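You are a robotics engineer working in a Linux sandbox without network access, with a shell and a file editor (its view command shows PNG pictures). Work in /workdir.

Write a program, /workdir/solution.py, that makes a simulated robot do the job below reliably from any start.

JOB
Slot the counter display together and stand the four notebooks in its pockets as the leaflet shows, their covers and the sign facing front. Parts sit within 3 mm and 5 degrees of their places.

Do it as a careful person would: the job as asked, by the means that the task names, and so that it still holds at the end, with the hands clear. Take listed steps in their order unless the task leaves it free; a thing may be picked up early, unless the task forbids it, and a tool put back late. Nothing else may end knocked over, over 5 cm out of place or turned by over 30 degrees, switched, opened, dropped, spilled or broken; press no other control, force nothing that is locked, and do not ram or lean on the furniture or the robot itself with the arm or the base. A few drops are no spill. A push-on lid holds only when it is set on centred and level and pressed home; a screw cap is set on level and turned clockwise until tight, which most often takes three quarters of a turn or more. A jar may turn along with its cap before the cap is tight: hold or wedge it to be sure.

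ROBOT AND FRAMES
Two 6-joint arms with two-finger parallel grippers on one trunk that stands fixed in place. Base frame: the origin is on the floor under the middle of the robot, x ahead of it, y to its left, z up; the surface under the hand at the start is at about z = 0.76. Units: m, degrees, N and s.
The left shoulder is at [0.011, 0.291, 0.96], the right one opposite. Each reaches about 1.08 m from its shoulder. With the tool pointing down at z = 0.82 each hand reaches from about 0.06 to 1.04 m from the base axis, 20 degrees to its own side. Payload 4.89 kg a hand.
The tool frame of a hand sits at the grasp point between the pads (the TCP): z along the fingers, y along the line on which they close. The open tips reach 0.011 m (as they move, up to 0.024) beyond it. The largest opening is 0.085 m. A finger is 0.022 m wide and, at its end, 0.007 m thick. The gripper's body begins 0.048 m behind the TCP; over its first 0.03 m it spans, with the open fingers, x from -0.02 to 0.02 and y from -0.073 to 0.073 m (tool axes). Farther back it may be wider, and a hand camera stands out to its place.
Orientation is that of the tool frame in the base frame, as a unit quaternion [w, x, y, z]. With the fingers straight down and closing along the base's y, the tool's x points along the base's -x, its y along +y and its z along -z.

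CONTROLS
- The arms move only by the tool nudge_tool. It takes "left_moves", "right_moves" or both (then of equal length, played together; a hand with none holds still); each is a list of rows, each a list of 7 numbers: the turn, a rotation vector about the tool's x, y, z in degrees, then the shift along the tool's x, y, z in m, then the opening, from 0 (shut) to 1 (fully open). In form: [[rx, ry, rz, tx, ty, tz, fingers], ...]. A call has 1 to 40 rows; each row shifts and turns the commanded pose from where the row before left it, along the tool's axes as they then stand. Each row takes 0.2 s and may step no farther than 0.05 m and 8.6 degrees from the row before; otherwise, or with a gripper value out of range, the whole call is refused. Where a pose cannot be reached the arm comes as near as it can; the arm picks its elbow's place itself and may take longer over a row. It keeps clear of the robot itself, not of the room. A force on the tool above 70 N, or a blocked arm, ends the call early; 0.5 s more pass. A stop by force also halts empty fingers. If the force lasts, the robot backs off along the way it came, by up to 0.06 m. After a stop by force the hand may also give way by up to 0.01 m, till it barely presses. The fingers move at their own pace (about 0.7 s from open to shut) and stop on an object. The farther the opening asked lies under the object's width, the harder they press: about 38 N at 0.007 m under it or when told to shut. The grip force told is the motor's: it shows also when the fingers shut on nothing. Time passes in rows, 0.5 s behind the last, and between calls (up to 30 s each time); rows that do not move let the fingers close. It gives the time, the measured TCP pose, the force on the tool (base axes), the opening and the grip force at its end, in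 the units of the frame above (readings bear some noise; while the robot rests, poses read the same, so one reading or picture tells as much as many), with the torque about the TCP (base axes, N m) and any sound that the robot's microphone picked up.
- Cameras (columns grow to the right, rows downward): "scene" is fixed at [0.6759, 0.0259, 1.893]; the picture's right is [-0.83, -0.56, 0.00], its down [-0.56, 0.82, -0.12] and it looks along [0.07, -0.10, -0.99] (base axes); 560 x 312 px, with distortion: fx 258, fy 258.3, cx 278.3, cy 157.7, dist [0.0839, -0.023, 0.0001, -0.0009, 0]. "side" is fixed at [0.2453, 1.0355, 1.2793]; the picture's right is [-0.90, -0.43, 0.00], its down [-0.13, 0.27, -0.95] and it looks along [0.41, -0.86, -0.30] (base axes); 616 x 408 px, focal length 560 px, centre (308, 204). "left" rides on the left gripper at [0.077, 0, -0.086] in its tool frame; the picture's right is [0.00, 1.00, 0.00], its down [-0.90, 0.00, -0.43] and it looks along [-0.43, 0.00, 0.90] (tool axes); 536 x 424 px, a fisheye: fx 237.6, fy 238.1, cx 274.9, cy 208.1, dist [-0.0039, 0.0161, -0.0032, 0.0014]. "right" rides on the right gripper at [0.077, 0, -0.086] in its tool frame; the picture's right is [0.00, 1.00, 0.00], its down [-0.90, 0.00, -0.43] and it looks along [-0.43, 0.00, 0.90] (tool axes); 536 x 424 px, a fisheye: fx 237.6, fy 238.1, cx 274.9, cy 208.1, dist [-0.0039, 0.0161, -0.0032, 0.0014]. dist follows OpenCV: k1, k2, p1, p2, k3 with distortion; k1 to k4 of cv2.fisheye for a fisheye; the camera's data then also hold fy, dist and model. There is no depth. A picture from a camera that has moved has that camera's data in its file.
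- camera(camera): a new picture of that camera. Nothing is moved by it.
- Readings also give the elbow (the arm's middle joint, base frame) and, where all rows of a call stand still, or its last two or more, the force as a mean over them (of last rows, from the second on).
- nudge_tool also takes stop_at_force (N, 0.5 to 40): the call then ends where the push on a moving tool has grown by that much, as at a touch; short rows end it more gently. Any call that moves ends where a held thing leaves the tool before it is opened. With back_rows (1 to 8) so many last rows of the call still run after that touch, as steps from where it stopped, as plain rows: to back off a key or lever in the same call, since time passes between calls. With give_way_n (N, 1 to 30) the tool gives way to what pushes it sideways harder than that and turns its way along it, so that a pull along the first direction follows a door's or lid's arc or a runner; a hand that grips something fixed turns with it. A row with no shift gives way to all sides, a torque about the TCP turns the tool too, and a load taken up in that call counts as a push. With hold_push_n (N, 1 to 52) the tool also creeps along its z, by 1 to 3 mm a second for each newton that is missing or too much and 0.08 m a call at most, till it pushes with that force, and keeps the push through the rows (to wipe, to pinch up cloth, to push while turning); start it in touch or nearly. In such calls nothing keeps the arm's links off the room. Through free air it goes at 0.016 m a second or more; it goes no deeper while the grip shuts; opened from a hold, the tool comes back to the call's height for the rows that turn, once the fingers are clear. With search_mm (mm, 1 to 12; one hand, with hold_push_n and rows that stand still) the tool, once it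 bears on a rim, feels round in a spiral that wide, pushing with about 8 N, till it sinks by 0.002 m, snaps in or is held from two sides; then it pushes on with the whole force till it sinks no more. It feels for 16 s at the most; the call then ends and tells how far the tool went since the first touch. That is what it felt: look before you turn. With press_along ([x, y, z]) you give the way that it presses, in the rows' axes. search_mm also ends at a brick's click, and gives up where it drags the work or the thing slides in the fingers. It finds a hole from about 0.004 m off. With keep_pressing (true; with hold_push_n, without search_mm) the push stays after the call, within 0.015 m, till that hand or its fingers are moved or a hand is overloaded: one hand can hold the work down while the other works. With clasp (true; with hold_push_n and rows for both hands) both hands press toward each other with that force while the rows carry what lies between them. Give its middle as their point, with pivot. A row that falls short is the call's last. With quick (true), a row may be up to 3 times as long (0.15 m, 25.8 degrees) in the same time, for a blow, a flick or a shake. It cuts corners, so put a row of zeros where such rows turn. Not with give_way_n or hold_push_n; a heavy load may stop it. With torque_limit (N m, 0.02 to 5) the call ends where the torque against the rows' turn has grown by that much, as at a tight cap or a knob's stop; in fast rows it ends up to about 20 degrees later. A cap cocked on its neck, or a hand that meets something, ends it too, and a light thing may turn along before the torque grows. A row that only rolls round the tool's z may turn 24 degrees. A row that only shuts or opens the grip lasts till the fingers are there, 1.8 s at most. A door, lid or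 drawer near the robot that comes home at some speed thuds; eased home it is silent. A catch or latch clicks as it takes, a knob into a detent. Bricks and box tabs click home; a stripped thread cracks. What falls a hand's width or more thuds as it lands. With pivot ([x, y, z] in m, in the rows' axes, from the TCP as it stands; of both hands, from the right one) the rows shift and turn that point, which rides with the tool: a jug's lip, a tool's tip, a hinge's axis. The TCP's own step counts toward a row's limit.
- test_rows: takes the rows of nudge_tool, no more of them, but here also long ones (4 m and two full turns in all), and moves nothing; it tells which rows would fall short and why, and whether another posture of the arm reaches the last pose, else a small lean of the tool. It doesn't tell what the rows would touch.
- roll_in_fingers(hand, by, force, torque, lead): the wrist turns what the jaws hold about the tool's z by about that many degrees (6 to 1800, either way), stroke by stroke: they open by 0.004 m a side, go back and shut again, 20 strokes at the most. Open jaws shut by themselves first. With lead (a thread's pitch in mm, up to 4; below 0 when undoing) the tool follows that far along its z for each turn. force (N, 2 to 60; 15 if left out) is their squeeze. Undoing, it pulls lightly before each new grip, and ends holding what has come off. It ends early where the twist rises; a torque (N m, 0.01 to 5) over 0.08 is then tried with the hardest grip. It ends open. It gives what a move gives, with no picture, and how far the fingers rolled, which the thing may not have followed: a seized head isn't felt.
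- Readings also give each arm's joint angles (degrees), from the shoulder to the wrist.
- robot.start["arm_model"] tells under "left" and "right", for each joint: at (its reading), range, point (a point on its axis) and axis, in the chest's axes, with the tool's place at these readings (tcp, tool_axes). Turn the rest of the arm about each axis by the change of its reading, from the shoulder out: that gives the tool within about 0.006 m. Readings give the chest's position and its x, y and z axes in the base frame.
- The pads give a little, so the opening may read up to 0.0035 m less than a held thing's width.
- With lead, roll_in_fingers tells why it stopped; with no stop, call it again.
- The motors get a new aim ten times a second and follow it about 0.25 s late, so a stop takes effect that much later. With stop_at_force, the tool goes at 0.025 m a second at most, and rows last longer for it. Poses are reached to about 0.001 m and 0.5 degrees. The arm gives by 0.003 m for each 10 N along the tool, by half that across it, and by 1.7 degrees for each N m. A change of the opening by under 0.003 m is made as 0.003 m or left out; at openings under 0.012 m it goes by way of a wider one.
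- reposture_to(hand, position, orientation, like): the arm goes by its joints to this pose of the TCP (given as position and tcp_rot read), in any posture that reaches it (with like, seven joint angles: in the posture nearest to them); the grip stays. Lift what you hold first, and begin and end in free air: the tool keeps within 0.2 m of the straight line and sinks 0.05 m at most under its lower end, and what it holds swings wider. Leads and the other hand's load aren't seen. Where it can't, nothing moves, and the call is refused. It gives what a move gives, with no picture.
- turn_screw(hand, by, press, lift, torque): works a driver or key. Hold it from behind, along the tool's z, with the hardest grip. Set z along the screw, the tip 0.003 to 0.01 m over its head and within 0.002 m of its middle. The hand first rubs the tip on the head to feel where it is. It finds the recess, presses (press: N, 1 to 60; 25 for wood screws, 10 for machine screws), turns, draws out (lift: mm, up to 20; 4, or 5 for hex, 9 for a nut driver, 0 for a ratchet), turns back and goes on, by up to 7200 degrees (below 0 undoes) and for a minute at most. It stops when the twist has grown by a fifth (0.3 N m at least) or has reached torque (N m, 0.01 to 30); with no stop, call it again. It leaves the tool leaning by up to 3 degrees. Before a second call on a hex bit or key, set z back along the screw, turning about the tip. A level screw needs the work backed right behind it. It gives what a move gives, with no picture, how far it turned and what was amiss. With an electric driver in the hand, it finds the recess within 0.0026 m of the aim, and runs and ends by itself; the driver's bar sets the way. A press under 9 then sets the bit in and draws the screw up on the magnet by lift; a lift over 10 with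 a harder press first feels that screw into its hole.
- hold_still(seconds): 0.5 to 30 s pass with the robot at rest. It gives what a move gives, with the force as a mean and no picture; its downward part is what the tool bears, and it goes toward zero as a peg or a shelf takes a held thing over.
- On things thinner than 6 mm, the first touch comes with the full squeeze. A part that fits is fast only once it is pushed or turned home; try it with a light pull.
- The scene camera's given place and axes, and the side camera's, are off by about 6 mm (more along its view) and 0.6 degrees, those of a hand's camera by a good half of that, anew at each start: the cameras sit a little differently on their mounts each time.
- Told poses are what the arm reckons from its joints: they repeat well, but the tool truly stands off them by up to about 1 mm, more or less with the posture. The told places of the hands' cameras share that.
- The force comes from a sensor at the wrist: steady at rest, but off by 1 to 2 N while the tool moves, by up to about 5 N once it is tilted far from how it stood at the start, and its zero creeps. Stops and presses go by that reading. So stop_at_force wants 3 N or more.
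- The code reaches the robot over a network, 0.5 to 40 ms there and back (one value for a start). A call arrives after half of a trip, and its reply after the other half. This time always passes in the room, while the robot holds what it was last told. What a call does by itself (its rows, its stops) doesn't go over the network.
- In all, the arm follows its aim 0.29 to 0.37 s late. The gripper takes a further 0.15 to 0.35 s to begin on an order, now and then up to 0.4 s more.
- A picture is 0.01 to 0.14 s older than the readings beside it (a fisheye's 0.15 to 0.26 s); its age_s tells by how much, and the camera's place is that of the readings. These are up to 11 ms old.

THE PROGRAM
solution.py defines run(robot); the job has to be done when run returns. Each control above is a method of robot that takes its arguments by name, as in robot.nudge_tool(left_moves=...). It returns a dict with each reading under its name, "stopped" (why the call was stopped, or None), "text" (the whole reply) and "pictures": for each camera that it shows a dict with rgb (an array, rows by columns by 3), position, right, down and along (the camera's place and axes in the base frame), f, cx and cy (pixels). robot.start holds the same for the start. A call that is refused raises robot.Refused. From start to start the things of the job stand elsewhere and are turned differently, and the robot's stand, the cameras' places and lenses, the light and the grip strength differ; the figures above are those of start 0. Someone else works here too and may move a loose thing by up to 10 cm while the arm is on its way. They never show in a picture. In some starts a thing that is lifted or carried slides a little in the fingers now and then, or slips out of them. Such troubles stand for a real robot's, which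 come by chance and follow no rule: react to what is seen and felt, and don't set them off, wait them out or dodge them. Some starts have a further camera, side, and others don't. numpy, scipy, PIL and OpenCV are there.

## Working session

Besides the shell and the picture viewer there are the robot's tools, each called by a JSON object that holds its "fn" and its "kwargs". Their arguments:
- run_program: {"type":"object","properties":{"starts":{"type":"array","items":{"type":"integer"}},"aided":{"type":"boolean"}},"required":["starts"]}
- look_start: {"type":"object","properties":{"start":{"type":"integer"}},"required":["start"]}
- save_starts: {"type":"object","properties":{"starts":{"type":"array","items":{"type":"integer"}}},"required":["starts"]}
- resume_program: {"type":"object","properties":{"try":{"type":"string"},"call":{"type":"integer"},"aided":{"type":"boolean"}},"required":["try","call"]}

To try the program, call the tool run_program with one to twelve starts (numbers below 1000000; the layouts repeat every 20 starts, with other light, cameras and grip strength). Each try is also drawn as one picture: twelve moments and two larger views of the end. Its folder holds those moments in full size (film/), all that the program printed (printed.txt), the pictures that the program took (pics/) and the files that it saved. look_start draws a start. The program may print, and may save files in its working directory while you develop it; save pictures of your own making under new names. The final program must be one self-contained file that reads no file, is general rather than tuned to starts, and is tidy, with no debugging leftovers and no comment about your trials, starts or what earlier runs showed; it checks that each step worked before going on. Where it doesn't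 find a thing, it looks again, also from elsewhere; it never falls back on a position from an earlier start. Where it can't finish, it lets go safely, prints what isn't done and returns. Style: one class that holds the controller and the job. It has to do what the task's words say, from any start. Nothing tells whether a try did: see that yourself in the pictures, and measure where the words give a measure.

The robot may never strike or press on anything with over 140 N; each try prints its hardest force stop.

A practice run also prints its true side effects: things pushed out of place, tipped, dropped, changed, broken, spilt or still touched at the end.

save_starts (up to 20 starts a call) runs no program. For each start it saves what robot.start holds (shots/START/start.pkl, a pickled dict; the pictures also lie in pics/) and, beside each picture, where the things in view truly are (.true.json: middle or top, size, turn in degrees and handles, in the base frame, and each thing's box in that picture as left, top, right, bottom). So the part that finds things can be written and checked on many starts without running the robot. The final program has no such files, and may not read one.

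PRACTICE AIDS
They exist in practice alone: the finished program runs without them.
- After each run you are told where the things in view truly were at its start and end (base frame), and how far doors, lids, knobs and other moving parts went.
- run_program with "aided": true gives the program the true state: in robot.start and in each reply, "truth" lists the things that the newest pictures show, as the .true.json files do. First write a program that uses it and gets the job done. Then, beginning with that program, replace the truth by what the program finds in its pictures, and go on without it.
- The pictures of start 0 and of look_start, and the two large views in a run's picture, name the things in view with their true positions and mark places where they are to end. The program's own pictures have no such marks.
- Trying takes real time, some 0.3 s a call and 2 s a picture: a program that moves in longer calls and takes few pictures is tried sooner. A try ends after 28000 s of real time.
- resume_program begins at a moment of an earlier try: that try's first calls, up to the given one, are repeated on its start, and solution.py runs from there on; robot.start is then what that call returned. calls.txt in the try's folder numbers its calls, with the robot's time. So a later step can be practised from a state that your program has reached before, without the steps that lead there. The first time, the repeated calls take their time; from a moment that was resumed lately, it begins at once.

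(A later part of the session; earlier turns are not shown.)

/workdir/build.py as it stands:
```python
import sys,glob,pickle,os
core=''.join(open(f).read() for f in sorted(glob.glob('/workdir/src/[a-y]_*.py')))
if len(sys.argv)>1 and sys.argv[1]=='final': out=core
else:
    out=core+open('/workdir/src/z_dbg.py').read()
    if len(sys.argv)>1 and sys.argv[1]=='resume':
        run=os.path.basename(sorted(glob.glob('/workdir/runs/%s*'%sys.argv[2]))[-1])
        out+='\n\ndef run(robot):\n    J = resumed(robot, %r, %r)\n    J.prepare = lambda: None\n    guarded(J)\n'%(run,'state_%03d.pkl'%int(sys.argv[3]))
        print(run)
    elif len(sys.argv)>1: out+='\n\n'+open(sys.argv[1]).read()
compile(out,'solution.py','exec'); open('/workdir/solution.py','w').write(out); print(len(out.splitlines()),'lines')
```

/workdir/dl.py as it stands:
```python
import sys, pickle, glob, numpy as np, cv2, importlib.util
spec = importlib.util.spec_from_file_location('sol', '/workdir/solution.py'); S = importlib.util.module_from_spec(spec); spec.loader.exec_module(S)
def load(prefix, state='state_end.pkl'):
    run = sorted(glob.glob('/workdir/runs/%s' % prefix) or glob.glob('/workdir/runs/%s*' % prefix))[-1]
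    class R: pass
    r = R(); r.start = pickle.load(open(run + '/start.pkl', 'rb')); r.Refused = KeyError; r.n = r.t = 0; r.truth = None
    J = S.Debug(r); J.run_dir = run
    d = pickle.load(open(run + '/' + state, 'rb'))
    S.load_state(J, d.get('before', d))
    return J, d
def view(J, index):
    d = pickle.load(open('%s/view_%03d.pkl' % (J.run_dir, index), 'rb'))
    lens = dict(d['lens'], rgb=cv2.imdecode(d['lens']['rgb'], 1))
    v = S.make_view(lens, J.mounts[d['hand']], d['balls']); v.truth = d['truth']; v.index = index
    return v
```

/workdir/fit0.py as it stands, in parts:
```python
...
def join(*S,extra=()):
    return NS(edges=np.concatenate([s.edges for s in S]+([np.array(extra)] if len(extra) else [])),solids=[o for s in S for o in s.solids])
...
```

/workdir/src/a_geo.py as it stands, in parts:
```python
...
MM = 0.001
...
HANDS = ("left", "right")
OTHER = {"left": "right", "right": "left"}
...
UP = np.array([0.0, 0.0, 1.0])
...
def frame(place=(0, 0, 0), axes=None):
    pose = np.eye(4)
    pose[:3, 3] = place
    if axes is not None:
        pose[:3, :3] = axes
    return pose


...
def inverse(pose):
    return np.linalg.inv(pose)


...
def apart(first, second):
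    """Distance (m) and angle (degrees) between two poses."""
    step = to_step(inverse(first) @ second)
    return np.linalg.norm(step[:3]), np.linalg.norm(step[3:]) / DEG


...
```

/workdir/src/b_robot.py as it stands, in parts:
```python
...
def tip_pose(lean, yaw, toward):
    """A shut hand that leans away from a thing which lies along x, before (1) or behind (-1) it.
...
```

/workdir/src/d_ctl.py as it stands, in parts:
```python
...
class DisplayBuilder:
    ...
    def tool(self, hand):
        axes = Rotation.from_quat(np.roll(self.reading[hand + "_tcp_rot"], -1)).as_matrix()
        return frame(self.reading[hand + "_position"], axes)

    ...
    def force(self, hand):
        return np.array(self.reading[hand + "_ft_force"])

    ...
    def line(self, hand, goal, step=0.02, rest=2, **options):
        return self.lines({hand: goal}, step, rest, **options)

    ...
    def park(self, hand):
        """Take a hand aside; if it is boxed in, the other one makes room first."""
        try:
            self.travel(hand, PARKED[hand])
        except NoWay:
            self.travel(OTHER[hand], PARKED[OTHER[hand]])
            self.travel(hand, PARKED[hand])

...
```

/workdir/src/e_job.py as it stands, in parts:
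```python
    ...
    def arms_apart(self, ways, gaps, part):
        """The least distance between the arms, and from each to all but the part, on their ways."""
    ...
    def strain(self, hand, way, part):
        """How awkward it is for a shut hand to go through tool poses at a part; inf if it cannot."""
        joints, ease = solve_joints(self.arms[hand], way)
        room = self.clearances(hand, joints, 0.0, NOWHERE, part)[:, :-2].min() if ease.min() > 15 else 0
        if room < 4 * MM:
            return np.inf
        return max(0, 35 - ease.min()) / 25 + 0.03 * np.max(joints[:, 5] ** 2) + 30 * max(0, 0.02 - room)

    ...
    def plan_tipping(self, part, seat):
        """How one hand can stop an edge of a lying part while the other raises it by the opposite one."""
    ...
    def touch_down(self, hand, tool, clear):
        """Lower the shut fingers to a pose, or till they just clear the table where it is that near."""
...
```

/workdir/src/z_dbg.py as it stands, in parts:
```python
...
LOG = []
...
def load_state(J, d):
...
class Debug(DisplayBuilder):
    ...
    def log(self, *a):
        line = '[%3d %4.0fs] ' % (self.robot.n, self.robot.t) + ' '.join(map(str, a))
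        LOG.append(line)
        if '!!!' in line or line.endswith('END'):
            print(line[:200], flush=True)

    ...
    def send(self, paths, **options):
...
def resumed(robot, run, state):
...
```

```bash
cd /workdir && cut -c1-250 runs/024_start3/log.txt | grep -v '^ \|Traceback\|^$' | awk -F'[][ ]+' '{n=$2+0} n>=195 && n<=300' | cut -c1-240
```

```text
[198  513s] locate base True agree [0.64 0.6 ] sup [0.77 0.74 0.65 0.66 0.66] moved [-0.31  0.26  0.55] [0.04 0.04 0.03] vs truth [ 0.23  0.09 -0.94] yaw -0.1 tilt 0 case 38
[198  513s] locate cheek rack True agree [0.92 0.66] sup [0.74] moved [-0.02  1.09 -0.46] [-0.01 -0.02 -0.05] vs truth [-1.92  0.84 -0.63] yaw -0.5 tilt 0 case 39
[198  513s] !!! hunt medium panel True at [692.89  34.89 794.42] normal [ 0.86 -0.   -0.51] up [0.51 0.   0.86] sup 0.73 vs truth [-0.11 -0.11 -0.58] yaw -0.0 tilt 31 case 40
[198  513s] !!! drag right [671.88 -15.35 787.54] [507.68 -59.35 787.54]
[206  568s]   send right 31 {'hold_push_n': 6} err [-0.47  0.33 20.86] [ 0.   -0.15 -0.05] F [2.4 1.3 4.3] gap 0.0  []
[219  600s] find base score 0.55 [751.25  19.31 759.27] -0.0 vs truth [ 1.25 -0.69 -0.73] yaw 0.0 tilt 0 case 41
[219  600s] locate base False agree [0.61 0.48] sup [0.68 0.51 0.53 0.58 0.61] moved [ 0.  0. -0.] [ 0. -0.  0.] vs truth [ 0.23  0.09 -0.94] yaw -0.1 tilt 0 case 42
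[219  600s] locate cheek rack True agree [0.93 0.6 ] sup [0.7] moved [ 0.78 -0.75 -0.48] [-0.01 -0.03 -0.3 ]  case 43
[219  600s] !!! hunt medium panel True at [684.45  34.71 799.35] normal [ 0.96 -0.   -0.28] up [ 0.28 -0.    0.96] sup 0.58 vs truth [-8.55 -0.29  4.35] yaw -0.1 tilt 31 case 44
[219  600s] !!! FAIL LookupError('the medium panel cannot be taken up')
[219  600s] === MOVE medium panel to base None x 0 z -80 lean 180 flip 0 cost inf
[232  651s] locate base True agree [0.65 0.56] sup [0.74 0.61 0.61 0.62 0.63] moved [-0.01 -0.1  -0.2 ] [-0.08 -0.   -0.05] vs truth [ 0.22  0.02 -1.14] yaw -0.1 tilt 0 case 45
[232  651s] locate panel rack True agree [0.86 0.71] sup [0.76 0.79 0.79] moved [-0.46  0.17  0.28] [-0.15 -0.05 -0.05] vs truth [ 0.13  0.61 -1.01] yaw -0.5 tilt 0 case 46
[232  651s] locate cheek rack True agree [0.9  0.63] sup [0.71] moved [-0.48  0.25 -0.24] [-0.01  0.03  0.2 ] vs truth [-1.63  0.35 -1.35] yaw -0.6 tilt 0 case 47
[232  651s] !!! hunt medium panel True at [692.97  34.96 794.79] normal [ 0.86  0.   -0.5 ] up [0.5  0.   0.86] sup 0.76 vs truth [-0.03 -0.04 -0.21] yaw 0.1 tilt 31 case 48
[232  651s] !!! drag right [672.42 -15.35 787.73] [508.22 -59.35 787.73]
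[238  697s]   send right 5 {'hold_push_n': 6} err [ 1.36 -0.08  2.7 ] [-0.11  0.11 -0.23] F [-2.8  1.2  4.3] gap 0.0  []
[239  704s]   send right 31 {'hold_push_n': 6} err [-0.18  0.66 20.2 ] [-0.19 -0.15 -0.05] F [2.2 1.9 7.2] gap 0.0  []
[240  706s]   send right 7 {} err [0.93 0.06 3.1 ] [-0.02  0.12 -0.03] F [-0.6  0.3 -0.5] gap 0.0  []
[253  738s] find base score 0.55 [751.25  19.31 759.27] -0.0 vs truth [ 1.25 -0.69 -0.73] yaw 0.0 tilt 0 case 49
[253  738s] locate base False agree [0.61 0.48] sup [0.7  0.49 0.56 0.59 0.63] moved [0. 0. 0.] [-0. -0.  0.] vs truth [ 0.22  0.02 -1.14] yaw -0.1 tilt 0 case 50
[253  738s] locate cheek rack True agree [0.93 0.6 ] sup [0.69] moved [ 0.62 -0.28  0.17] [ 0.02 -0.03 -0.11]  case 51
[253  738s] !!! hunt medium panel True at [680.89  34.77 801.18] normal [ 0.98 -0.   -0.19] up [ 0.19 -0.    0.98] sup 0.53 vs truth [-12.11  -0.23   5.18] yaw -0.1 tilt 30 case 52
[253  738s] take left faces F [-1.6  1.6 -1. ] [-0.2  0.4 -0.3]
[256  768s] sight True medium panel [-2.25 38.06  4.52] [ 10.16 -26.27  -3.51] match 0.66 sup 0.83 vs truth [26.13  1.97  2.49] yaw -1.1 tilt 30 case 53
[258  773s]   send left 9 {'stop_at_force': 6} err [-0.87 -0.28 -4.38] [-0.12 -0.06  0.16] F [-0.5  0.6  0.8] gap 17.3 stopped in row 9 (left hand): the force on the tool changed by as much as was asked; the commanded pose now li []
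[259  775s] missed gap 17.3
[259  775s] !!! FAIL RuntimeError('the fingers missed the medium panel')
[259  775s] === MOVE medium panel to base right x 70 z 3 lean 0 flip 1 cost 0.88
[273  816s] locate base True agree [0.66 0.6 ] sup [0.76 0.73 0.66 0.64 0.67] moved [ 0.07 -0.07  0.13] [ 0.13 -0.01  0.05] vs truth [ 0.29 -0.1  -1.  ] yaw -0.1 tilt 0 case 54
[273  816s] locate panel rack True agree [0.88 0.68] sup [0.76 0.8  0.76] moved [-0.02  0.3   0.12] [-0.04 -0.03 -0.05] vs truth [ 0.44  0.61 -0.88] yaw -0.6 tilt 0 case 55
[273  816s] locate cheek rack True agree [0.91 0.63] sup [0.69] moved [-0.6   0.66  0.21] [-0.01  0.03  0.25] vs truth [-1.59  0.72 -0.97] yaw -0.4 tilt 0 case 56
[273  816s] !!! hunt medium panel True at [685.76  34.04 792.55] normal [ 0.81 -0.   -0.59] up [ 0.59 -0.    0.81] sup 0.81 vs truth [-1.24  0.04 -0.45] yaw -0.0 tilt 38 case 57
[273  816s] take left faces F [-1.3  1.3 -0.9] [-0.3  0.4 -0.5]
[276  846s] sight True medium panel [1.25 1.39 0.64] [-2.15 -0.58 -0.25] match 0.63 sup 0.63 vs truth [ 0.26 -1.21 -0.75] yaw 0.1 tilt 38 case 58
[279  852s] grip left x -120 z -8 lean 15 flip 0 gap 3.8 force 33.2 final False
[280  858s] !!! hand_over from left
[284  869s] sight True medium panel [-1.45  0.26 -0.93] [-0.42  0.75  0.1 ] match 0.77 sup 0.79 vs truth [-0.32  0.53  0.56] yaw -0.1 tilt 1 case 59
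[284  869s] take right faces F [ 0.4  0.1 -0.9] [0.6 1.2 0.1]
[288  881s] sight True medium panel [ 0.55 -0.21 -2.35] [ 0.87  0.66 -0.16] match 0.79 sup 0.84 vs truth [-0.27 -0.03 -1.79] yaw -0.3 tilt 1 case 60
[291  887s] grip right x -20 z 3 lean 0 flip 1 gap 3.8 force 33.0 final True
```

```bash
cd /workdir && cut -c1-250 runs/024_start3/log.txt | grep -v '^ \|Traceback\|^$' | awk -F'[][ ]+' '{n=$2+0} n>=395 && n<=490' | cut -c1-220
```

```text
[399 1162s] locate base True agree [0.95 0.71] sup [0.54 0.84 0.8  0.68 0.6  0.55 0.79] moved [-0.3  -0.27  0.88] [ 0.06  0.04 -0.05] vs truth [ 0.21 -0.41 -0.65] yaw -0.0 tilt 0 case 75
[399 1162s] seated tall panel True [ 0.14  0.53 -0.06] [0.69 0.18 0.27] sup 0.80 vs truth [ 0.15  0.27 -1.12] yaw 0.2 tilt 1 case 76
[399 1162s] === MOVE green notebook to base right x 0 z 0 lean 0 flip 0 cost 0.11
[404 1176s] locate notebook rack True agree [0.75 0.79] sup [0.8  0.82 0.78 0.81 0.74] moved [-1.1  -0.69  0.56] [ 0.01 -0.   -0.31] vs truth [-0.76  0.26 -0.31] yaw -0.2 tilt 0 case 77
[408 1186s] locate notebook rack True agree [0.8  0.74] sup [0.74 0.77 0.83 0.75 0.83] moved [0.07 0.28 0.23] [0.05 0.06 0.13] vs truth [-0.48  0.24 -0.08] yaw -0.0 tilt 0 case 78
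[411 1192s] grip right x 0 z 0 lean 0 flip 0 gap 7.0 force 36.7 final True
[419 1214s] hold green notebook vs seat [ 1.62  0.85 98.77] [ 0.19 -0.28  0.09] | in hand [ 1.12 -0.08 -0.39] [ 0.14 -0.18  0.05] | holder [-0.14 -0.14  0.27] [ 0.04 -0.04 -0.17] sup 0.55 0.82 case 79
[422 1216s] hold green notebook vs seat [-0.77 -0.94 81.78] [-0.    0.17  0.12] | in hand [ 0.04  0.04 -1.1 ] [0.04 0.03 0.08] | holder [ 0.14  0.27 -0.04] [-0.01  0.01  0.06] sup 0.57 0.83 case 80
[425 1218s] hold green notebook vs seat [-1.05  0.11 79.61] [-0.1   0.25  0.19] | in hand [-0.41  0.08 -3.73] [-0.1   0.1   0.03] | holder [0.15 0.15 0.05] [ 0.01  0.01 -0.04] sup 0.74 0.81 case 81
[428 1220s] hold green notebook vs seat [ 0.65  0.18 82.51] [ 0.2  -0.24  0.18] | in hand [-0.02  0.06 -0.29] [ 0.06 -0.07  0.03] | holder [-0.17 -0.11 -0.17] [ 0.01 -0.01  0.04] sup 0.76 0.81 case 82
[429 1223s] lower 4 vs seat [ 0.37  0.39 70.61] [ 0.2  -0.24  0.18] dF [ 0.3 -0.2  0.9]
[430 1230s] lower 4 vs seat [ 0.31  0.76 -0.49] [ 0.2  -0.24  0.18] dF [-0.1 -0.3  0.4]
[434 1235s] seated green notebook True [-0.31  0.46 -0.86] [ 0.16  0.35 -0.14] sup 0.84 vs truth [ 0.08 -0.04 -1.27] yaw -0.3 tilt 0 case 83
[434 1235s] === MOVE red notebook to base right x 0 z -7 lean 0 flip 1 cost 0.15
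[440 1255s] locate notebook rack True agree [0.8  0.68] sup [0.7  0.72 0.7  0.68] moved [ 0.58  1.29 -0.12] [-0.09 -0.1   0.09] vs truth [ 0.94  0.08 -0.19] yaw 0.1 tilt 0 case 84
[443 1263s] locate notebook rack True agree [0.71 0.67] sup [0.6  0.73 0.75 0.84] moved [-0.03 -0.01  0.45] [-0.03 -0.03 -0.43] vs truth [0.93 0.11 0.26] yaw -0.4 tilt 0 case 85
[446 1269s] grip right x 0 z -7 lean 0 flip 1 gap 7.0 force 37.1 final True
[454 1293s] hold red notebook vs seat [  0.32   0.32 101.39] [ 0.18  0.44 -0.17] | in hand [-0.26 -0.17  1.42] [ 0.02  0.47 -0.19] | holder [ 0.18  0.28 -0.39] [-0.07 -0.03 -0.01] sup 0.62 0.74 case 86
[457 1295s] hold red notebook vs seat [-0.55 -0.2  86.35] [-0.45  0.14 -0.47] | in hand [0.57 0.02 3.25] [-0.22 -0.02 -0.27] | holder [ 0.01 -0.37 -0.24] [ 0.03 -0.    0.03] sup 0.64 0.80 case 87
[460 1297s] hold red notebook vs seat [ 1.16 -0.15 83.  ] [-0.15 -0.37 -0.12] | in hand [-0.23  0.08  0.45] [-0.03  0.01 -0.2 ] | holder [-0.1   0.17  0.38] [0.04 0.   0.01] sup 0.66 0.77 case 88
[461 1300s] lower 4 vs seat [ 0.88  0.05 70.6 ] [-0.15 -0.37 -0.12] dF [ 0.4 -0.3  0.1]
[462 1306s] lower 4 vs seat [ 0.8   0.64 12.69] [-0.07 -0.29 -0.2 ] dF [0.1 0.4 1.1]
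[464 1309s] lower 4 vs seat [ 2.75  0.92 12.59] [ 0.09  0.04 -0.12] dF [-0.2 -0.4  1.5]
[466 1312s] lower 4 vs seat [-1.17 -0.36 12.69] [-0.07 -0.12 -0.12] dF [-0.4  1.1  2. ]
[468 1315s] lower 4 vs seat [-0.35  1.41 12.39] [ 0.09  0.04 -0.2 ] dF [ 0.7 -0.3  1.6]
[470 1319s] lower 4 vs seat [ 0.47 -1.17 12.49] [ 0.01  0.12 -0.2 ] dF [-0.2 -0.1  1.5]
[470 1319s] !!! get_past False
[473 1325s] hold red notebook vs seat [ 0.32 -1.43 84.41] [ 0.05  0.03 -0.38] | in hand [-0.15 -0.09 -0.49] [ 0.03 -0.11 -0.17] | holder [-0.14  0.3  -0.2 ] [-0.02  0.01  0.01] sup 0.65 0.80 case 89
[476 1326s] hold red notebook vs seat [-0.06 -0.9  83.45] [-0.03 -0.1   0.07] | in hand [0.09 0.07 0.52] [-0.   -0.08 -0.12] | holder [0.01 0.08 0.11] [-0.03  0.01 -0.01] sup 0.64 0.80 case 90
[477 1330s] lower 4 vs seat [-0.25 -0.79 70.55] [-0.03 -0.1   0.07] dF [0.3 0.1 0.3]
[478 1335s] lower 4 vs seat [ 0.3  -0.46 12.55] [-0.03 -0.1   0.07] dF [0.  0.2 0.5]
[480 1338s] lower 4 vs seat [ 2.8   0.62 12.65] [ 0.14 -0.1   0.07] dF [0.3 0.  1.9]
[482 1342s] lower 4 vs seat [-1.98  0.61 12.65] [ 0.14  0.06 -0.01] dF [-0.1  1.8  2.8]
[484 1345s] lower 4 vs seat [-1.05  0.85 12.95] [-0.19  0.22 -0.01] dF [0.7 0.3 1.6]
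[486 1348s] lower 4 vs seat [-0.34 -1.75 12.75] [-0.19  0.22 -0.01] dF [0.  0.1 2.1]
[486 1348s] !!! get_past False
[489 1354s] hold red notebook vs seat [-0.61 -1.73 84.78] [-0.18  0.35 -0.05] | in hand [ 0.16  0.22 -0.24] [ 0.05 -0.05 -0.05] | holder [ 0.13  0.09 -0.15] [-0.01 -0.04 -0.01] sup 0.67 0.79 case 91
```

```bash
cd /workdir && python3 t_sight.py 024_start3:88 024_start3:89; ls runs/024_start3/film | head -30; cut -c1-250 runs/024_start3/log.txt | grep -v '^ \|Traceback\|^$' | awk -F'[][ ]+' '{n=$2+0} (n>=186 && n<198) || (n>291 && n<=399)' | grep -v locate | cut -c1-200
```

```text
024_start3 088 red notebook True [array([0.6 , 0.61]), array([0.87, 0.47])] sup 0.66 [-0.21  0.11  0.45] [-0.03  0.01 -0.2 ] vs truth [ 0.21 -0.67 12.52] yaw -0.3 tilt 0 0s
024_start3 089 red notebook True [array([0.6 , 0.65]), array([0.86, 0.48])] sup 0.65 [-0.29 -0.13 -0.49] [ 0.03 -0.11 -0.17] vs truth [ 0.55  0.03 11.72] yaw -0.5 tilt 0 0s
00_0s.png
01_66s.png
02_118s.png
03_204s.png
04_289s.png
05_456s.png
06_666s.png
07_991s.png
08_1167s.png
09_1437s.png
10_1683s.png
11_1957s.png
[301  911s] hold medium panel vs seat [ 0.97 -0.06 80.79] [-0.13 -1.01 -0.  ] | in hand [ 0.22 -0.74  2.13] [-0.09 -0.8  -0.18] | holder [-0.04  0.34  0.5 ] [-0.01 -0.17 -0.11] sup 0.85 0.90 case 61
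[304  913s] hold medium panel vs seat [-0.1   0.52 62.36] [ 0.2  -0.05 -0.03] | in hand [-0.24  0.1  -0.67] [0.01 0.01 0.01] | holder [-0.12 -0.12 -0.08] [ 0.02 -0.01  0.04] sup 0.81 0.90 case 62
[305  917s] lower 4 vs seat [ 0.11  0.81 49.56] [ 0.2  -0.05 -0.03] dF [-0.5  0.4  0.2]
[306  922s]   send right 24 {'stop_at_force': 13} err [-0.12 -0.13 -2.63] [-0.07  0.02  0.  ] F [-3.7 -2.6  6.8] gap 3.8  []
[306  922s] lower 13 vs seat [-0.02  0.54 -0.54] [ 0.04 -0.05 -0.03] dF [-2.9 -3.8  6.6]
[308  927s]   send right 12 {'stop_at_force': 4} err [-0.84 -0.41  2.67] [-0.03  0.01  0.  ] F [-0.3  0.6 -1.2] gap 12.2  []
[309  932s] way right medium panel z [ 0.    0.21 -0.98] y [0.   0.98 0.21] tip [ -16.   -112.47   99.9 ] room [30.   18.53 12.45]
[312  940s] way left medium panel z [ 0.  0. -1.] y [0. 1. 0.] tip [-16.  92. 100.] room [28.82 17.96 12.18]
[318  958s]   send right 11 {'stop_at_force': 40} err [-0.32  1.87 -8.85] [-0.33 -0.41  0.05] F [-2.5  0.  17.1] gap 0.0  []
[318  958s]   send left 11 {'stop_at_force': 40} err [-0.82 -0.31 -7.85] [-0.16 -0.18  0.21] F [-2.5  1.7 14.7] gap 0.0  []
[318  958s] press 0.009 True right 0.1 d [ 0.31 -0.02] F [-2.5  0.  17.1] left -1.1 d [ 0.81 -0.32] F [-2.5  1.7 14.7] 
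[325  975s] seated medium panel True [ 0.2  -0.01  0.01] [-0.51 -0.1  -0.16] sup 0.80 vs truth [-0.7   0.19 -0.19] yaw -0.3 tilt 0 case 64
[325  975s] === MOVE sign to panel rack left x 0 z 0 lean 0 flip 1 cost 0.26
[336 1005s] grip left x 0 z 0 lean 0 flip 1 gap 3.8 force 33.4 final True
[343 1026s] hold sign vs seat [ 1.78  2.17 42.03] [ 0.36 -0.15  0.01] | in hand [1.16 0.56 0.19] [ 0.13 -0.19  0.04] | holder [-0.42 -0.06 -0.02] [ 0.09 -0.01 -0.04] sup 0.89 0.80 case 67
[346 1028s] hold sign vs seat [ 0.1   1.33 25.05] [ 0.42 -0.19  0.02] | in hand [-0.19  0.53 -0.25] [ 0.05 -0.05  0.  ] | holder [ 0.2   0.11 -0.07] [-0.01 -0.01 -0.  ] sup 0.88 0.79 case 68
[349 1030s] hold sign vs seat [-0.94 -0.51 24.98] [ 0.04  0.16 -0.02] | in hand [-0.08  0.13  0.08] [0.09 0.08 0.  ] | holder [-0.2   0.09 -0.31] [-0.04  0.03  0.04] sup 0.83 0.76 case 69
[350 1033s] lower 4 vs seat [-0.95 -0.42 13.18] [ 0.04  0.16 -0.02] dF [0.5 0.1 0.6]
[351 1035s] lower 4 vs seat [-0.8   0.43  0.58] [ 0.2   0.17 -0.02] dF [-0.3  0.1  1.3]
[355 1040s] seated sign True [-0.99  0.18  0.22] [0.1  0.03 0.06] sup 0.87 vs truth [ 0.57  0.16 -0.28] yaw 0.5 tilt 0 case 70
[355 1040s] === MOVE tall panel to base left x 0 z 3 lean 0 flip 0 cost 0.61
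[368 1078s] grip left x 0 z 3 lean 0 flip 0 gap 3.8 force 33.7 final True
[375 1098s] hold tall panel vs seat [-0.38 -1.43 93.09] [-0.64 -0.1  -0.07] | in hand [ 0.72 -0.34  0.88] [-0.49 -0.32  0.22] | holder [ 0.59 -0.25 -1.19] [ 0.04 -0.    0.16] sup 0.76 0.87 case 73
[378 1101s] hold tall panel vs seat [-0.25 -0.22 74.42] [ 0.01 -0.15 -0.12] | in hand [-0.04 -0.24 -0.19] [-0.03  0.02 -0.01] | holder [ 0.03 -0.11 -0.12] [-0.01 -0.05  0.04] sup 0.78 0.80 case 74
[379 1104s] lower 4 vs seat [ 0.3  -0.36 61.73] [ 0.09 -0.24 -0.12] dF [ 0.1 -0.1  1.3]
[380 1110s]   send left 28 {'stop_at_force': 13} err [-0.98  0.28 -2.7 ] [-0.02 -0.22 -0.13] F [-1.3 -3.7  5.6] gap 3.8  []
[380 1110s] lower 13 vs seat [ 1.36 -0.06  0.23] [ 0.01 -0.32  0.04] dF [-1.2 -3.7  4.9]
[382 1116s]   send left 12 {'stop_at_force': 4} err [1.12 0.73 2.81] [-0.01 -0.11 -0.06] F [ 0.2 -0.1 -1.1] gap 12.2  []
[385 1124s] way left tall panel z [-0.   -0.21 -0.98] y [-0.    0.98 -0.21] tip [  0.   112.47 124.9 ] room [30.   30.   24.21]
[387 1131s] way right tall panel z [-0.    0.21 -0.98] y [-0.    0.98  0.21] tip [  -0.   -112.47  124.9 ] room [30.   30.   24.18]
[393 1148s]   send left 12 {'stop_at_force': 40} err [-0.43 -1.61 -8.18] [ 0.3  -0.25  0.27] F [-0.5  2.3 16.7] gap 0.0  []
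[393 1148s]   send right 12 {'stop_at_force': 40} err [-1.08  2.52 -9.75] [-0.39 -0.48 -0.27] F [ 0.8  1.3 18.8] gap 0.0  []
[393 1148s] press 0.009 True left -0.6 d [0.43 0.13] F [-0.5  2.3 16.7] right 1.0 d [1.09 0.44] F [ 0.8  1.3 18.8] 
[399 1162s] seated tall panel True [ 0.14  0.53 -0.06] [0.69 0.18 0.27] sup 0.80 vs truth [ 0.15  0.27 -1.12] yaw 0.2 tilt 1 case 76
[399 1162s] === MOVE green notebook to base right x 0 z 0 lean 0 flip 0 cost 0.11
```

View /workdir/v/show.png

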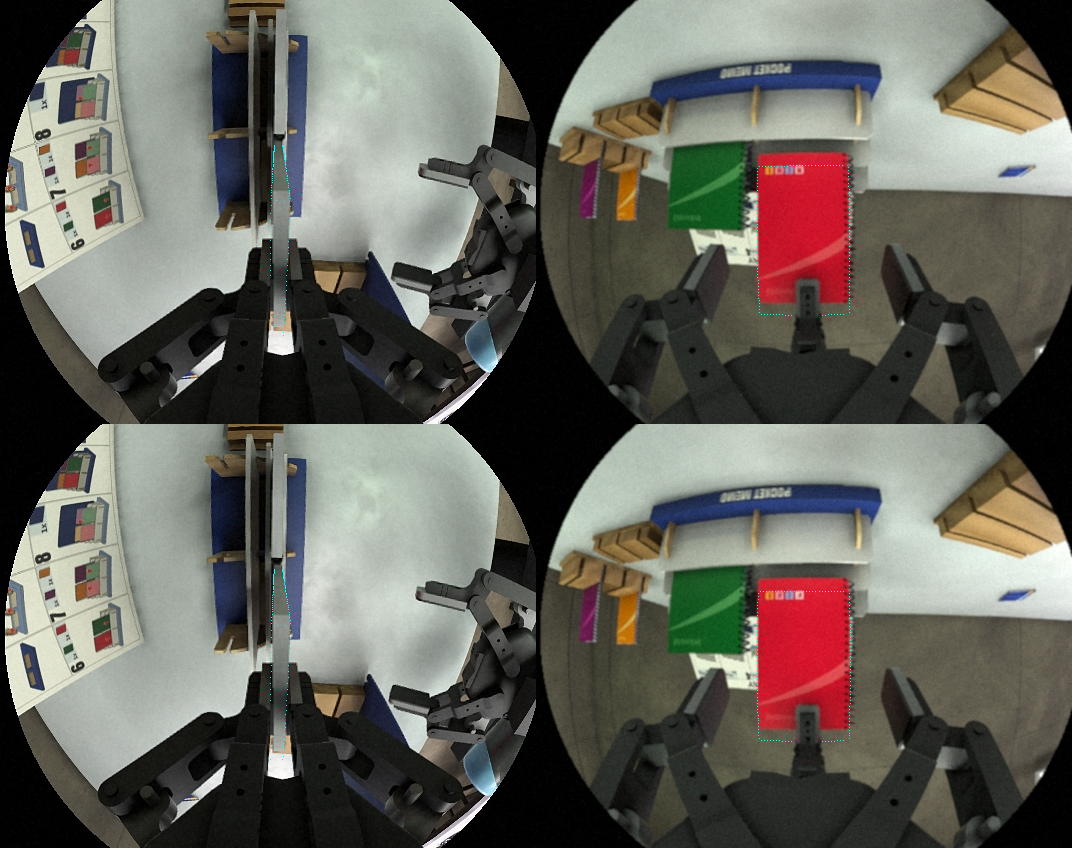

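```bash
cd /workdir && cut -c1-250 runs/024_start13/log.txt | grep -v '^ \|Traceback\|^$' | awk -F'[][ ]+' '{n=$2+0} (n>=300 && n<=380)' | cut -c1-230; echo; cut -c1-250 runs/024_start11/log.txt | grep -v '^ \|Traceback\|^$' | awk -F'[][ ]+' '{n=$2+0} (n>=100 && n<=140)' | cut -c1-230; ls runs/024_start13/ | grep case_0[67]; ls runs/024_start11 | grep trace
```

```text
[302  753s] hold green notebook vs seat [-0.1   0.16 83.33] [ 0.24 -0.   -0.07] | in hand [0.46 0.06 0.06] [-0.04 -0.03  0.04] | holder [ 0.27 -0.13 -0.11] [-0.01 -0.   -0.03] sup 0.74 0.79 case 59
[303  756s] lower 4 vs seat [-0.2  -0.1  69.93] [ 0.16  0.08 -0.07] dF [-0.3  0.  -0.4]
[304  763s] lower 4 vs seat [ 0.16  0.86 -0.07] [ 0.32 -0.08  0.09] dF [ 0.  -0.1  1.6]
[308  768s] seated green notebook True [-0.28 -0.33 -0.34] [-0.3   0.04  0.34] sup 0.83 vs truth [-0.97 -2.06 -1.86] yaw 0.4 tilt 0 case 60
[308  768s] === MOVE red notebook to base right x 0 z -7 lean -15 flip 1 cost 0.20
[314  784s] locate notebook rack True agree [0.66 0.67] sup [0.62 0.68 0.84 0.74] moved [-0.28  0.69  0.18] [-0.05 -0.   -0.44] vs truth [-1.18 -1.36 -0.98] yaw -0.5 tilt 0 case 61
[317  791s] locate notebook rack True agree [0.64 0.69] sup [0.49 0.71 0.87 0.66] moved [0.49 0.15 0.98] [-0.04  0.05  0.24] vs truth [-1.09 -1.9   0.01] yaw -0.2 tilt 0 case 62
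[320  798s] grip right x 0 z -7 lean -15 flip 1 gap 7.2 force 31.3 final True
[322  808s]   send right 45 {} err [-33.42 133.   -22.26] [ 0.15  0.04 -0.18] F [-1.  -0.6  0.3] gap 0.0 stopped in row 34 (right hand): the held thing left the tool; the commanded pose is now the measured one []
[322  808s] !!! FAIL RuntimeError('the red notebook left the fingers')
[322  808s] === MOVE red notebook to base left x 0 z -11 lean 0 flip 0 cost 0.06
[333  838s] locate base True agree [0.9  0.63] sup [0.53 0.66 0.65 0.66 0.57 0.45 0.46 0.44] moved [0.66 0.36 0.02] [ 0.05 -0.12 -0.26] vs truth [-0.39 -1.46 -1.58] yaw -0.2 tilt 0 case 63
[333  838s] locate panel rack True agree [0.89 0.72] sup [0.55 0.75] moved [ 1.84 -0.48  0.82] [0.05 0.05 0.07] vs truth [ 0.16 -1.2  -0.33] yaw -0.1 tilt 0 case 64
[333  838s] locate cheek rack True agree [0.83 0.56] sup [0.54] moved [0.49 0.36 1.11] [-0.07 -0.01  0.1 ] vs truth [-2.82 -0.87  0.2 ] yaw -0.1 tilt 0 case 65
[333  838s] !!! hunt red notebook True at [568.15  66.56 808.19] normal [1.   0.01 0.01] up [ 0.01 -1.    0.01] sup 0.79 vs truth [-1.85  0.56  1.19] yaw 36.4 tilt 90 case 66
[333  838s] take left faces F [ 0.4 -0.6  0.8] [-0.2 -1.2 -0.5]
[336  869s] sight False red notebook [ 0. -0. -0.] [-0.  0.  0.] match 0.28 sup 0.51 vs truth [-1.85  0.56  1.19] yaw 36.4 tilt 90 case 67
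[339  876s] grip left x 0 z -4 lean 30 flip 0 gap 7.2 force 31.1 final True
[341  885s]   send left 29 {} err [-28.09 -90.66 110.54] [ 17.67  42.04 -13.61] F [ 1.  -0.8 -0.6] gap 0.0 stopped in row 17 (left hand): the held thing left the tool; the commanded pose is now the measured one []
[341  885s] !!! FAIL RuntimeError('the red notebook left the fingers')
[341  885s] === MOVE red notebook to base left x 0 z 0 lean 0 flip 0 cost 0.06
[355  926s] locate base True agree [0.9  0.63] sup [0.48 0.72 0.65 0.7  0.69 0.53 0.43 0.46] moved [-0.26  2.    0.72] [0.04 0.01 0.09] vs truth [-0.64  0.53 -0.86] yaw -0.2 tilt 0 case 68
[355  926s] locate cheek rack True agree [0.92 0.61] sup [0.53] moved [-0.17 -0.44  0.25] [-0.    0.    0.09] vs truth [-2.95 -1.32  0.45] yaw -0.0 tilt 0 case 69
[355  926s] !!! hunt red notebook True at [559.59  94.27 761.72] normal [ 0.  0. -1.] up [ 0.34 -0.94 -0.  ] sup 0.60 vs truth [-1.41 -2.73 -2.28] yaw -0.2 tilt 90 case 70
[355  926s] !!! tip_up left along [ 0.34 -0.94  0.  ] cost 0.02 final True
[360  954s] touch_down left [-0.36 -0.12  1.07] [ 0.8 -0.3 -0.6]
[365  985s] touch_down right [-0.03 -0.27 -0.11] [-0.9 -1.4 -0.7]
[368  998s] take left faces F [ 0.6 -0.5 -0.2] [-0.1 -1.3  0.3]
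[372 1016s] sight False red notebook [ 0. -0.  0.] [ 0. -0.  0.] match 0.21 sup 0.29 vs truth [-20.52  49.81  66.34] yaw -0.2 tilt 90 case 71
[377 1026s] missed gap 20.0
[377 1026s] !!! FAIL RuntimeError('the fingers missed the red notebook')
[377 1026s] === MOVE red notebook to base right x 0 z -7 lean -15 flip 1 cost 0.16

[100  256s] locate cheek rack True agree [0.87 0.65] sup [0.65 0.76] moved [-0.11 -0.65 -1.09] [-0.07 -0.01  0.04] vs truth [-1.9  -0.5  -1.75] yaw -0.0 tilt 0 case 24
[103  263s] locate cheek rack True agree [0.85 0.69] sup [0.62 0.85] moved [ 0.22 -0.34  1.71] [0.07 0.01 0.01] vs truth [-1.82 -0.92 -0.05] yaw 0.0 tilt 0 case 25
[106  269s] grip right x 6 z -15 lean 0 flip 0 gap 4.2 force 23.7 final True
[108  277s]   send right 20 {} err [-0.64  1.04 -3.18] [ 0.12 -0.29  0.18] F [-0.9 -1.3  6.4] gap 6.1  []
[109  279s]   send right 7 {} err [-0.64  0.84 -3.18] [ 0.01 -0.41  0.18] F [-1.2  0.2 11. ] gap 6.1  []
[110  281s]   send right 7 {} err [-0.64  1.14 -2.88] [-0.22 -0.75  0.06] F [-1.2  2.  16.5] gap 6.1  []
[114  289s] hold right cheek vs seat [ 2.34  1.18 38.1 ] [ 0.18 -1.01 -0.1 ] | in hand [0. 0. 0.] [0. 0. 0.] | holder [-0.46  0.12  0.59] [0.05 0.14 0.04] sup 0.34 0.82 case 26
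[114  289s] !!! FAIL RuntimeError('the right cheek does not show in the fingers')
[114  289s] === MOVE right cheek to base left x 6 z -15 lean 15 flip 0 cost 0.20
[115  292s]   send right 7 {} err [-1.53  0.82 -2.5 ] [-0.18 -0.55 -0.13] F [-0.2  3.3 19.9] gap 6.1  []
[120  300s] hold right cheek vs seat [-0.1   0.39 36.44] [ 0.06 -0.55  0.13] | in hand [0. 0. 0.] [0. 0. 0.] | holder [-0. -0.  0.] [-0. -0. -0.] sup 0.34 0.82 case 27
[120  300s] !!! FAIL RuntimeError('the right cheek left the fingers')
[120  300s] === MOVE right cheek to base left x 6 z -15 lean 15 flip 0 cost 0.21
[122  310s]   send right 12 {'stop_at_force': 8} err [ 0.47 -2.49 12.9 ] [-0.04  0.88  0.03] F [ 0.5 -0.4 -0.6] gap 4.2  []
[133  341s] locate base True agree [0.78 0.69] sup [0.76 0.77 0.74] moved [ 0.8   0.66 -0.3 ] [-0.05 -0.03 -0.08] vs truth [ 0.73 -0.05 -0.99] yaw -0.1 tilt 0 case 28
[133  341s] locate cheek rack True agree [0.92 0.67] sup [0.64] moved [ 0.22  0.13 -1.03] [-0.04 -0.02 -0.03] vs truth [-1.57  0.13 -1.08] yaw -0.0 tilt 0 case 29
[133  341s] !!! hunt right cheek False at [ 749.46 -133.45  847.65] normal [-0.  1.  0.] up [-0.01 -0.    1.  ] sup 0.28 vs truth [-46.54 -32.45  65.65] yaw -3.9 tilt 90 case 30
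case_060_seated.pkl
case_061_locate.pkl
case_062_locate.pkl
case_063_locate.pkl
case_064_locate.pkl
case_065_locate.pkl
case_066_trace.pkl
case_067_sight.pkl
case_068_locate.pkl
case_069_locate.pkl
case_070_trace.pkl
case_071_sight.pkl
case_072_locate.pkl
case_073_locate.pkl
case_074_trace.pkl
case_075_sight.pkl
case_076_locate.pkl
case_077_locate.pkl
case_078_trace.pkl
case_079_sight.pkl
case_030_trace.pkl
case_033_trace.pkl
case_036_trace.pkl
case_039_trace.pkl
case_042_trace.pkl
case_045_trace.pkl
case_048_trace.pkl
case_051_trace.pkl
case_054_trace.pkl
case_057_trace.pkl
case_060_trace.pkl
case_063_trace.pkl
case_066_trace.pkl
case_069_trace.pkl
case_072_trace.pkl
case_075_trace.pkl
```

```bash
cd /workdir && python3 t_sight.py 024_start11:26 024_start11:27; sed -n '105,124p' runs/024_start11/calls.txt | cut -c1-200
```

```text
024_start11 026 right cheek False [array([0.3 , 0.32]), array([0.8 , 0.18])] sup 0.34 [ 0.26 -0.2  -0.21] [ 0.   -0.11  0.  ] vs truth [-3.49  9.24 21.31] yaw 2.9 tilt 16 1s
024_start11 027 right cheek False [array([0.27, 0.4 ]), array([0.69, 0.08])] sup 0.44 [ 0.02 -0.87 -1.29] [-0.11  0.11  0.  ] vs truth [-5.51  8.69 19.36] yaw 3.1 tilt 16 1s
105 267.8 s nudge_tool
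106 269.4 s nudge_tool
107 272.5 s nudge_tool
108 277.2 s nudge_tool
109 279.3 s nudge_tool
110 281.4 s nudge_tool
111 287.0 s nudge_tool
112 289.1 s nudge_tool
113 289.1 s camera
114 289.2 s camera
115 292.2 s nudge_tool
116 294.2 s nudge_tool
117 296.3 s nudge_tool
118 300.2 s nudge_tool
119 300.2 s camera
120 300.3 s camera
121 305.7 s nudge_tool
122 309.9 s nudge_tool
123 315.6 s nudge_tool
124 318.6 s nudge_tool
```

View /workdir/v/show.png

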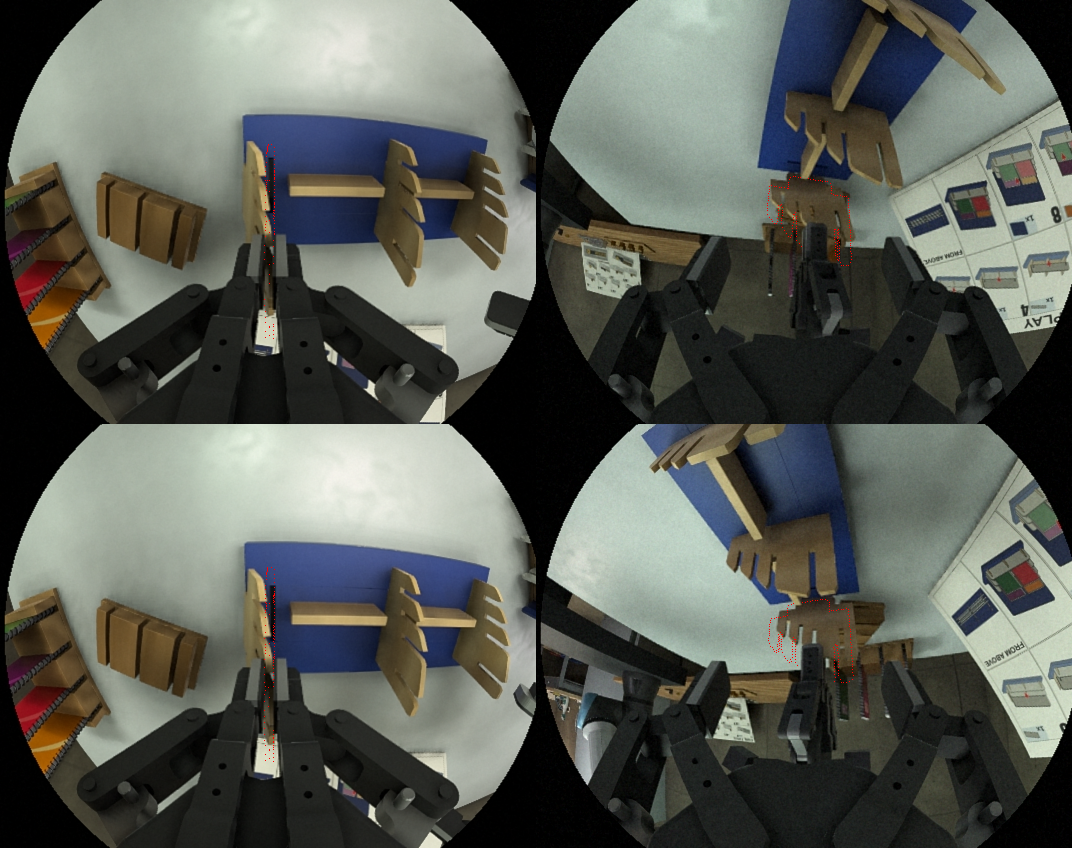

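```bash
cd /workdir && cat > t_tp.py <<'EOF'
from dl import *
for run,c in (('022_start9','case_015_trace.pkl'),('024_start13','case_070_trace.pkl')):
    J,d=load(run,c); S.load_state(J,d['after']); part=[p for p in J.parts if p.name==d['body']][0]
    pt=J.plan_tipping(part,part.home); H=S.inverse(pt.tipping.hinge)
    for n,w in (('stop',pt.stop),('push',pt.push)): print(run,n,'x',(H@w[0])[:3,0],'z end',(H@w[-1])[:3,2],(H@w[0])[:3,3]*1000)
EOF
python3 t_tp.py; grep -n 'nudge' runs/024_start13/calls.txt | sed -n '1,0p'; sed -n '364,370p' runs/024_start13/calls.txt
cat > x25.py <<'EOF'
def tru(J, part):
    J.robot.camera(camera='left')
    t = [t for t in J.robot.truth if part.name.split()[0] in t['name']]
    return t and (t[0]['centre'], t[0]['tilt'], t[0]['yaw'])

def run(robot):
    J = resumed(robot, '022_start9', 'state_057.pkl')
    try:
        part = [p for p in J.parts if p.name == 'green notebook'][0]
        plan = J.plan_tipping(part, part.home)
        hand, pusher, along = plan.hand, OTHER[plan.hand], plan.tipping.hinge[:3, 0]
        J.park(pusher)
        J.touch_down(hand, frame(-4 * MM * along) @ plan.stop[0], 0.0)
        shares = np.linspace(0, 1, 33)
        for yaw, lean0, lean in ((0, 0, 15), (90, 0, 15), (45, 0, 15), (90, 5, 15), (180, 0, 15)):
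            push = np.array([frame(point[:3, 3], plan.tipping.hinge[:3, :3]) @ tip_pose(lean0 + (lean - lean0) * share, yaw, -1) for point, share in zip(plan.tipping.path, shares)])
            if J.strain(pusher, push[::8], part) == np.inf or J.arms_apart({hand: plan.stop[:17:4], pusher: push[:17:4]}, dict.fromkeys(HANDS, 0.0), part) < 5 * MM:
                J.log('skip', yaw)
                continue
            J.touch_down(pusher, frame(4 * MM * along) @ push[0], MM)
            r = J.line(pusher, frame(-0.022 * along) @ J.aim[pusher], MM, stop_at_force=4)
            slid = frame((J.tool(pusher) - push[0])[:3, 3])
            J.log('TEST', yaw, lean0, 'slid', slid[:3, 3] @ plan.tipping.hinge[:3, :3] / MM, J.force(pusher), J.force(hand), (r or '')[:150])
            arc = np.array([frame(-4 * MM * point[:3, 0]) @ slid for point in plan.tipping.path]) @ push
            for a, b in ((0, 1), (1, 3), (3, 7), (7, 15)):
                J.send({pusher: list(arc[a:b]) + [arc[b - 1]] * 2}, stop_at_force=25)
                J.log('  at', b, J.force(pusher) @ plan.tipping.hinge[:3, :3], J.force(hand) @ plan.tipping.hinge[:3, :3], tru(J, part))
                J.aim[pusher] = arc[b - 1] if apart(J.aim[pusher], arc[b - 1])[0] < 0 else J.aim[pusher]
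            J.line(pusher, frame(0.03 * along + 0.02 * UP) @ J.aim[pusher])
    except Exception:
        J.log(traceback.format_exc())
    print('\n'.join(l[:260] for l in LOG if 'send' not in l))
EOF
python3 build.py x25.py
```

```text
022_start9 stop x [-0.71 -0.71  0.  ] z end [ 0.34 -0.   -0.94] [-13.08   0.    24.22]
022_start9 push x [ 0.71 -0.71  0.  ] z end [-0.26  0.   -0.97] [107.08   0.    26.26]
024_start13 stop x [-0.71 -0.71  0.  ] z end [ 0.34 -0.   -0.94] [-13.08   0.    24.22]
024_start13 push x [-0. -1.  0.] z end [-0.57  0.   -0.82] [153.5   0.   26.2]
1:1 3.6 s nudge_tool
364 983.6 s nudge_tool
365 984.8 s nudge_tool
366 987.5 s nudge_tool
367 996.4 s nudge_tool
368 998.5 s nudge_tool
369 1000.1 s nudge_tool
370 1016.0 s nudge_tool
2417 lines
```

{"fn": "resume_program", "kwargs": {"try": "022_start9", "call": 57, "aided": true}}

```text
start 9: the program ran to its end; ended at 226 s after 35 calls; force stops 0; side effects: none; picture: runs/025_start9/film.png
truly, at the start (base frame, m): plywood cheek middle [0.8, -0.2, 0.816], turned -85.0 degrees; plywood cheek middle [0.803, -0.239, 0.816], turned -85.0 degrees; plywood cheek middle [0.806, -0.279, 0.816], turned -85.0 degrees; low cross panel middle [0.657, 0.229, 0.795], turned -56.0 degrees; medium cross panel middle [0.698, 0.257, 0.808], turned -56.0 degrees; tall cross panel middle [0.739, 0.285, 0.82], turned -56.0 degrees; display sign middle [0.778, 0.312, 0.881], turned -56.0 degrees; green display notebook middle [0.749, -0.399, 0.841], turned -88.0 degrees; purple display notebook middle [0.799, -0.397, 0.841], turned -88.0 degrees; red display notebook middle [0.848, -0.395, 0.841], turned -88.0 degrees; orange display notebook middle [0.898, -0.393, 0.841], turned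 -88.0 degrees; panel holder middle [0.719, 0.271, 0.775], turned -56.0 degrees
truly, at the end (base frame, m): plywood cheek middle [0.8, -0.2, 0.816], turned -85.0 degrees; plywood cheek middle [0.803, -0.239, 0.816], turned -85.0 degrees; plywood cheek middle [0.806, -0.279, 0.816], turned -85.0 degrees; low cross panel middle [0.657, 0.229, 0.795], turned -56.0 degrees; medium cross panel middle [0.698, 0.257, 0.808], turned -56.0 degrees; tall cross panel middle [0.739, 0.285, 0.82], turned -56.0 degrees; display sign middle [0.778, 0.312, 0.881], turned -56.0 degrees; green display notebook middle [0.423, -0.122, 0.764], turned -80.0 degrees; purple display notebook middle [0.799, -0.397, 0.841], turned -88.0 degrees; red display notebook middle [0.848, -0.395, 0.841], turned -88.0 degrees; orange display notebook middle [0.898, -0.393, 0.841], turned -88.0 degrees; display base middle [0.75, -0.03, 0.785], turned -90.0 degrees; cheek holder middle [0.803, -0.239, 0.773], turned -85.0 degrees; notebook holder middle [0.823, -0.396, 0.781], turned -88.0 degrees
[ 62  168s] touch_down left [ 0.1  -0.36  1.49] [-0.3 -0.1  0.2]
[ 62  168s] skip 0
[ 62  168s] skip 90
[ 67  192s] touch_down right [0.84 0.02 0.15] [-0.7  0.4  0.5]
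[ 68  195s] TEST 45 0 slid [-6.26  0.14  0.35] [ 0.1 -0.7 -0.2] [0.1 0.5 0.3] stopped in row 13 (right hand): the force on the tool changed by as much as was asked; the commanded pose now lies on the row's line, as far along as 
[ 70  196s]   at 1 [ 5.65 -0.8   0.8 ] [-6.16  0.18  1.1 ] ([0.422, -0.12, 0.764], 90, -80.0)
[ 72  197s]   at 3 [ 6.38 -0.12  0.4 ] [-7.22 -0.04  1.6 ] ([0.422, -0.119, 0.767], 90, -80.0)
[ 74  199s]   at 7 [ 6.39 -0.63  1.  ] [-7.41 -0.    1.6 ] ([0.422, -0.118, 0.775], 90, -80.0)
[ 76  202s]   at 15 [ 6.16 -1.91  4.  ] [-8.65 -0.09  1.9 ] ([0.421, -0.112, 0.789], 90, -80.0)
[ 82  214s] touch_down right [-0.65 -0.12  0.99] [-0.9  0.3  0.3]
[ 83  218s] TEST 90 5 slid [-7.87  0.54  1.29] [-0.7 -0.9  0.2] [-0.3  1.4  0. ] stopped in row 15 (right hand): the force on the tool changed by as much as was asked; the commanded pose now lies on the row's line, as far along as 
[ 85  219s]   at 1 [ 5.97 -0.15 -0.2 ] [-6.13 -0.23  1.3 ] ([0.423, -0.119, 0.764], 90, -79.0)
[ 87  220s]   at 3 [ 8.53 -0.6   0.4 ] [-9.22  0.12  2.1 ] ([0.422, -0.118, 0.767], 90, -79.0)
[ 89  222s]   at 7 [ 8.59 -0.82  1.7 ] [-9.49 -0.24  2.  ] ([0.422, -0.117, 0.775], 90, -79.0)
[ 91  225s]   at 15 [ 7.38 -3.04  4.8 ] [-8.92  0.67  2.4 ] ([0.421, -0.111, 0.789], 90, -80.0)
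[ 92  226s] skip 180
```

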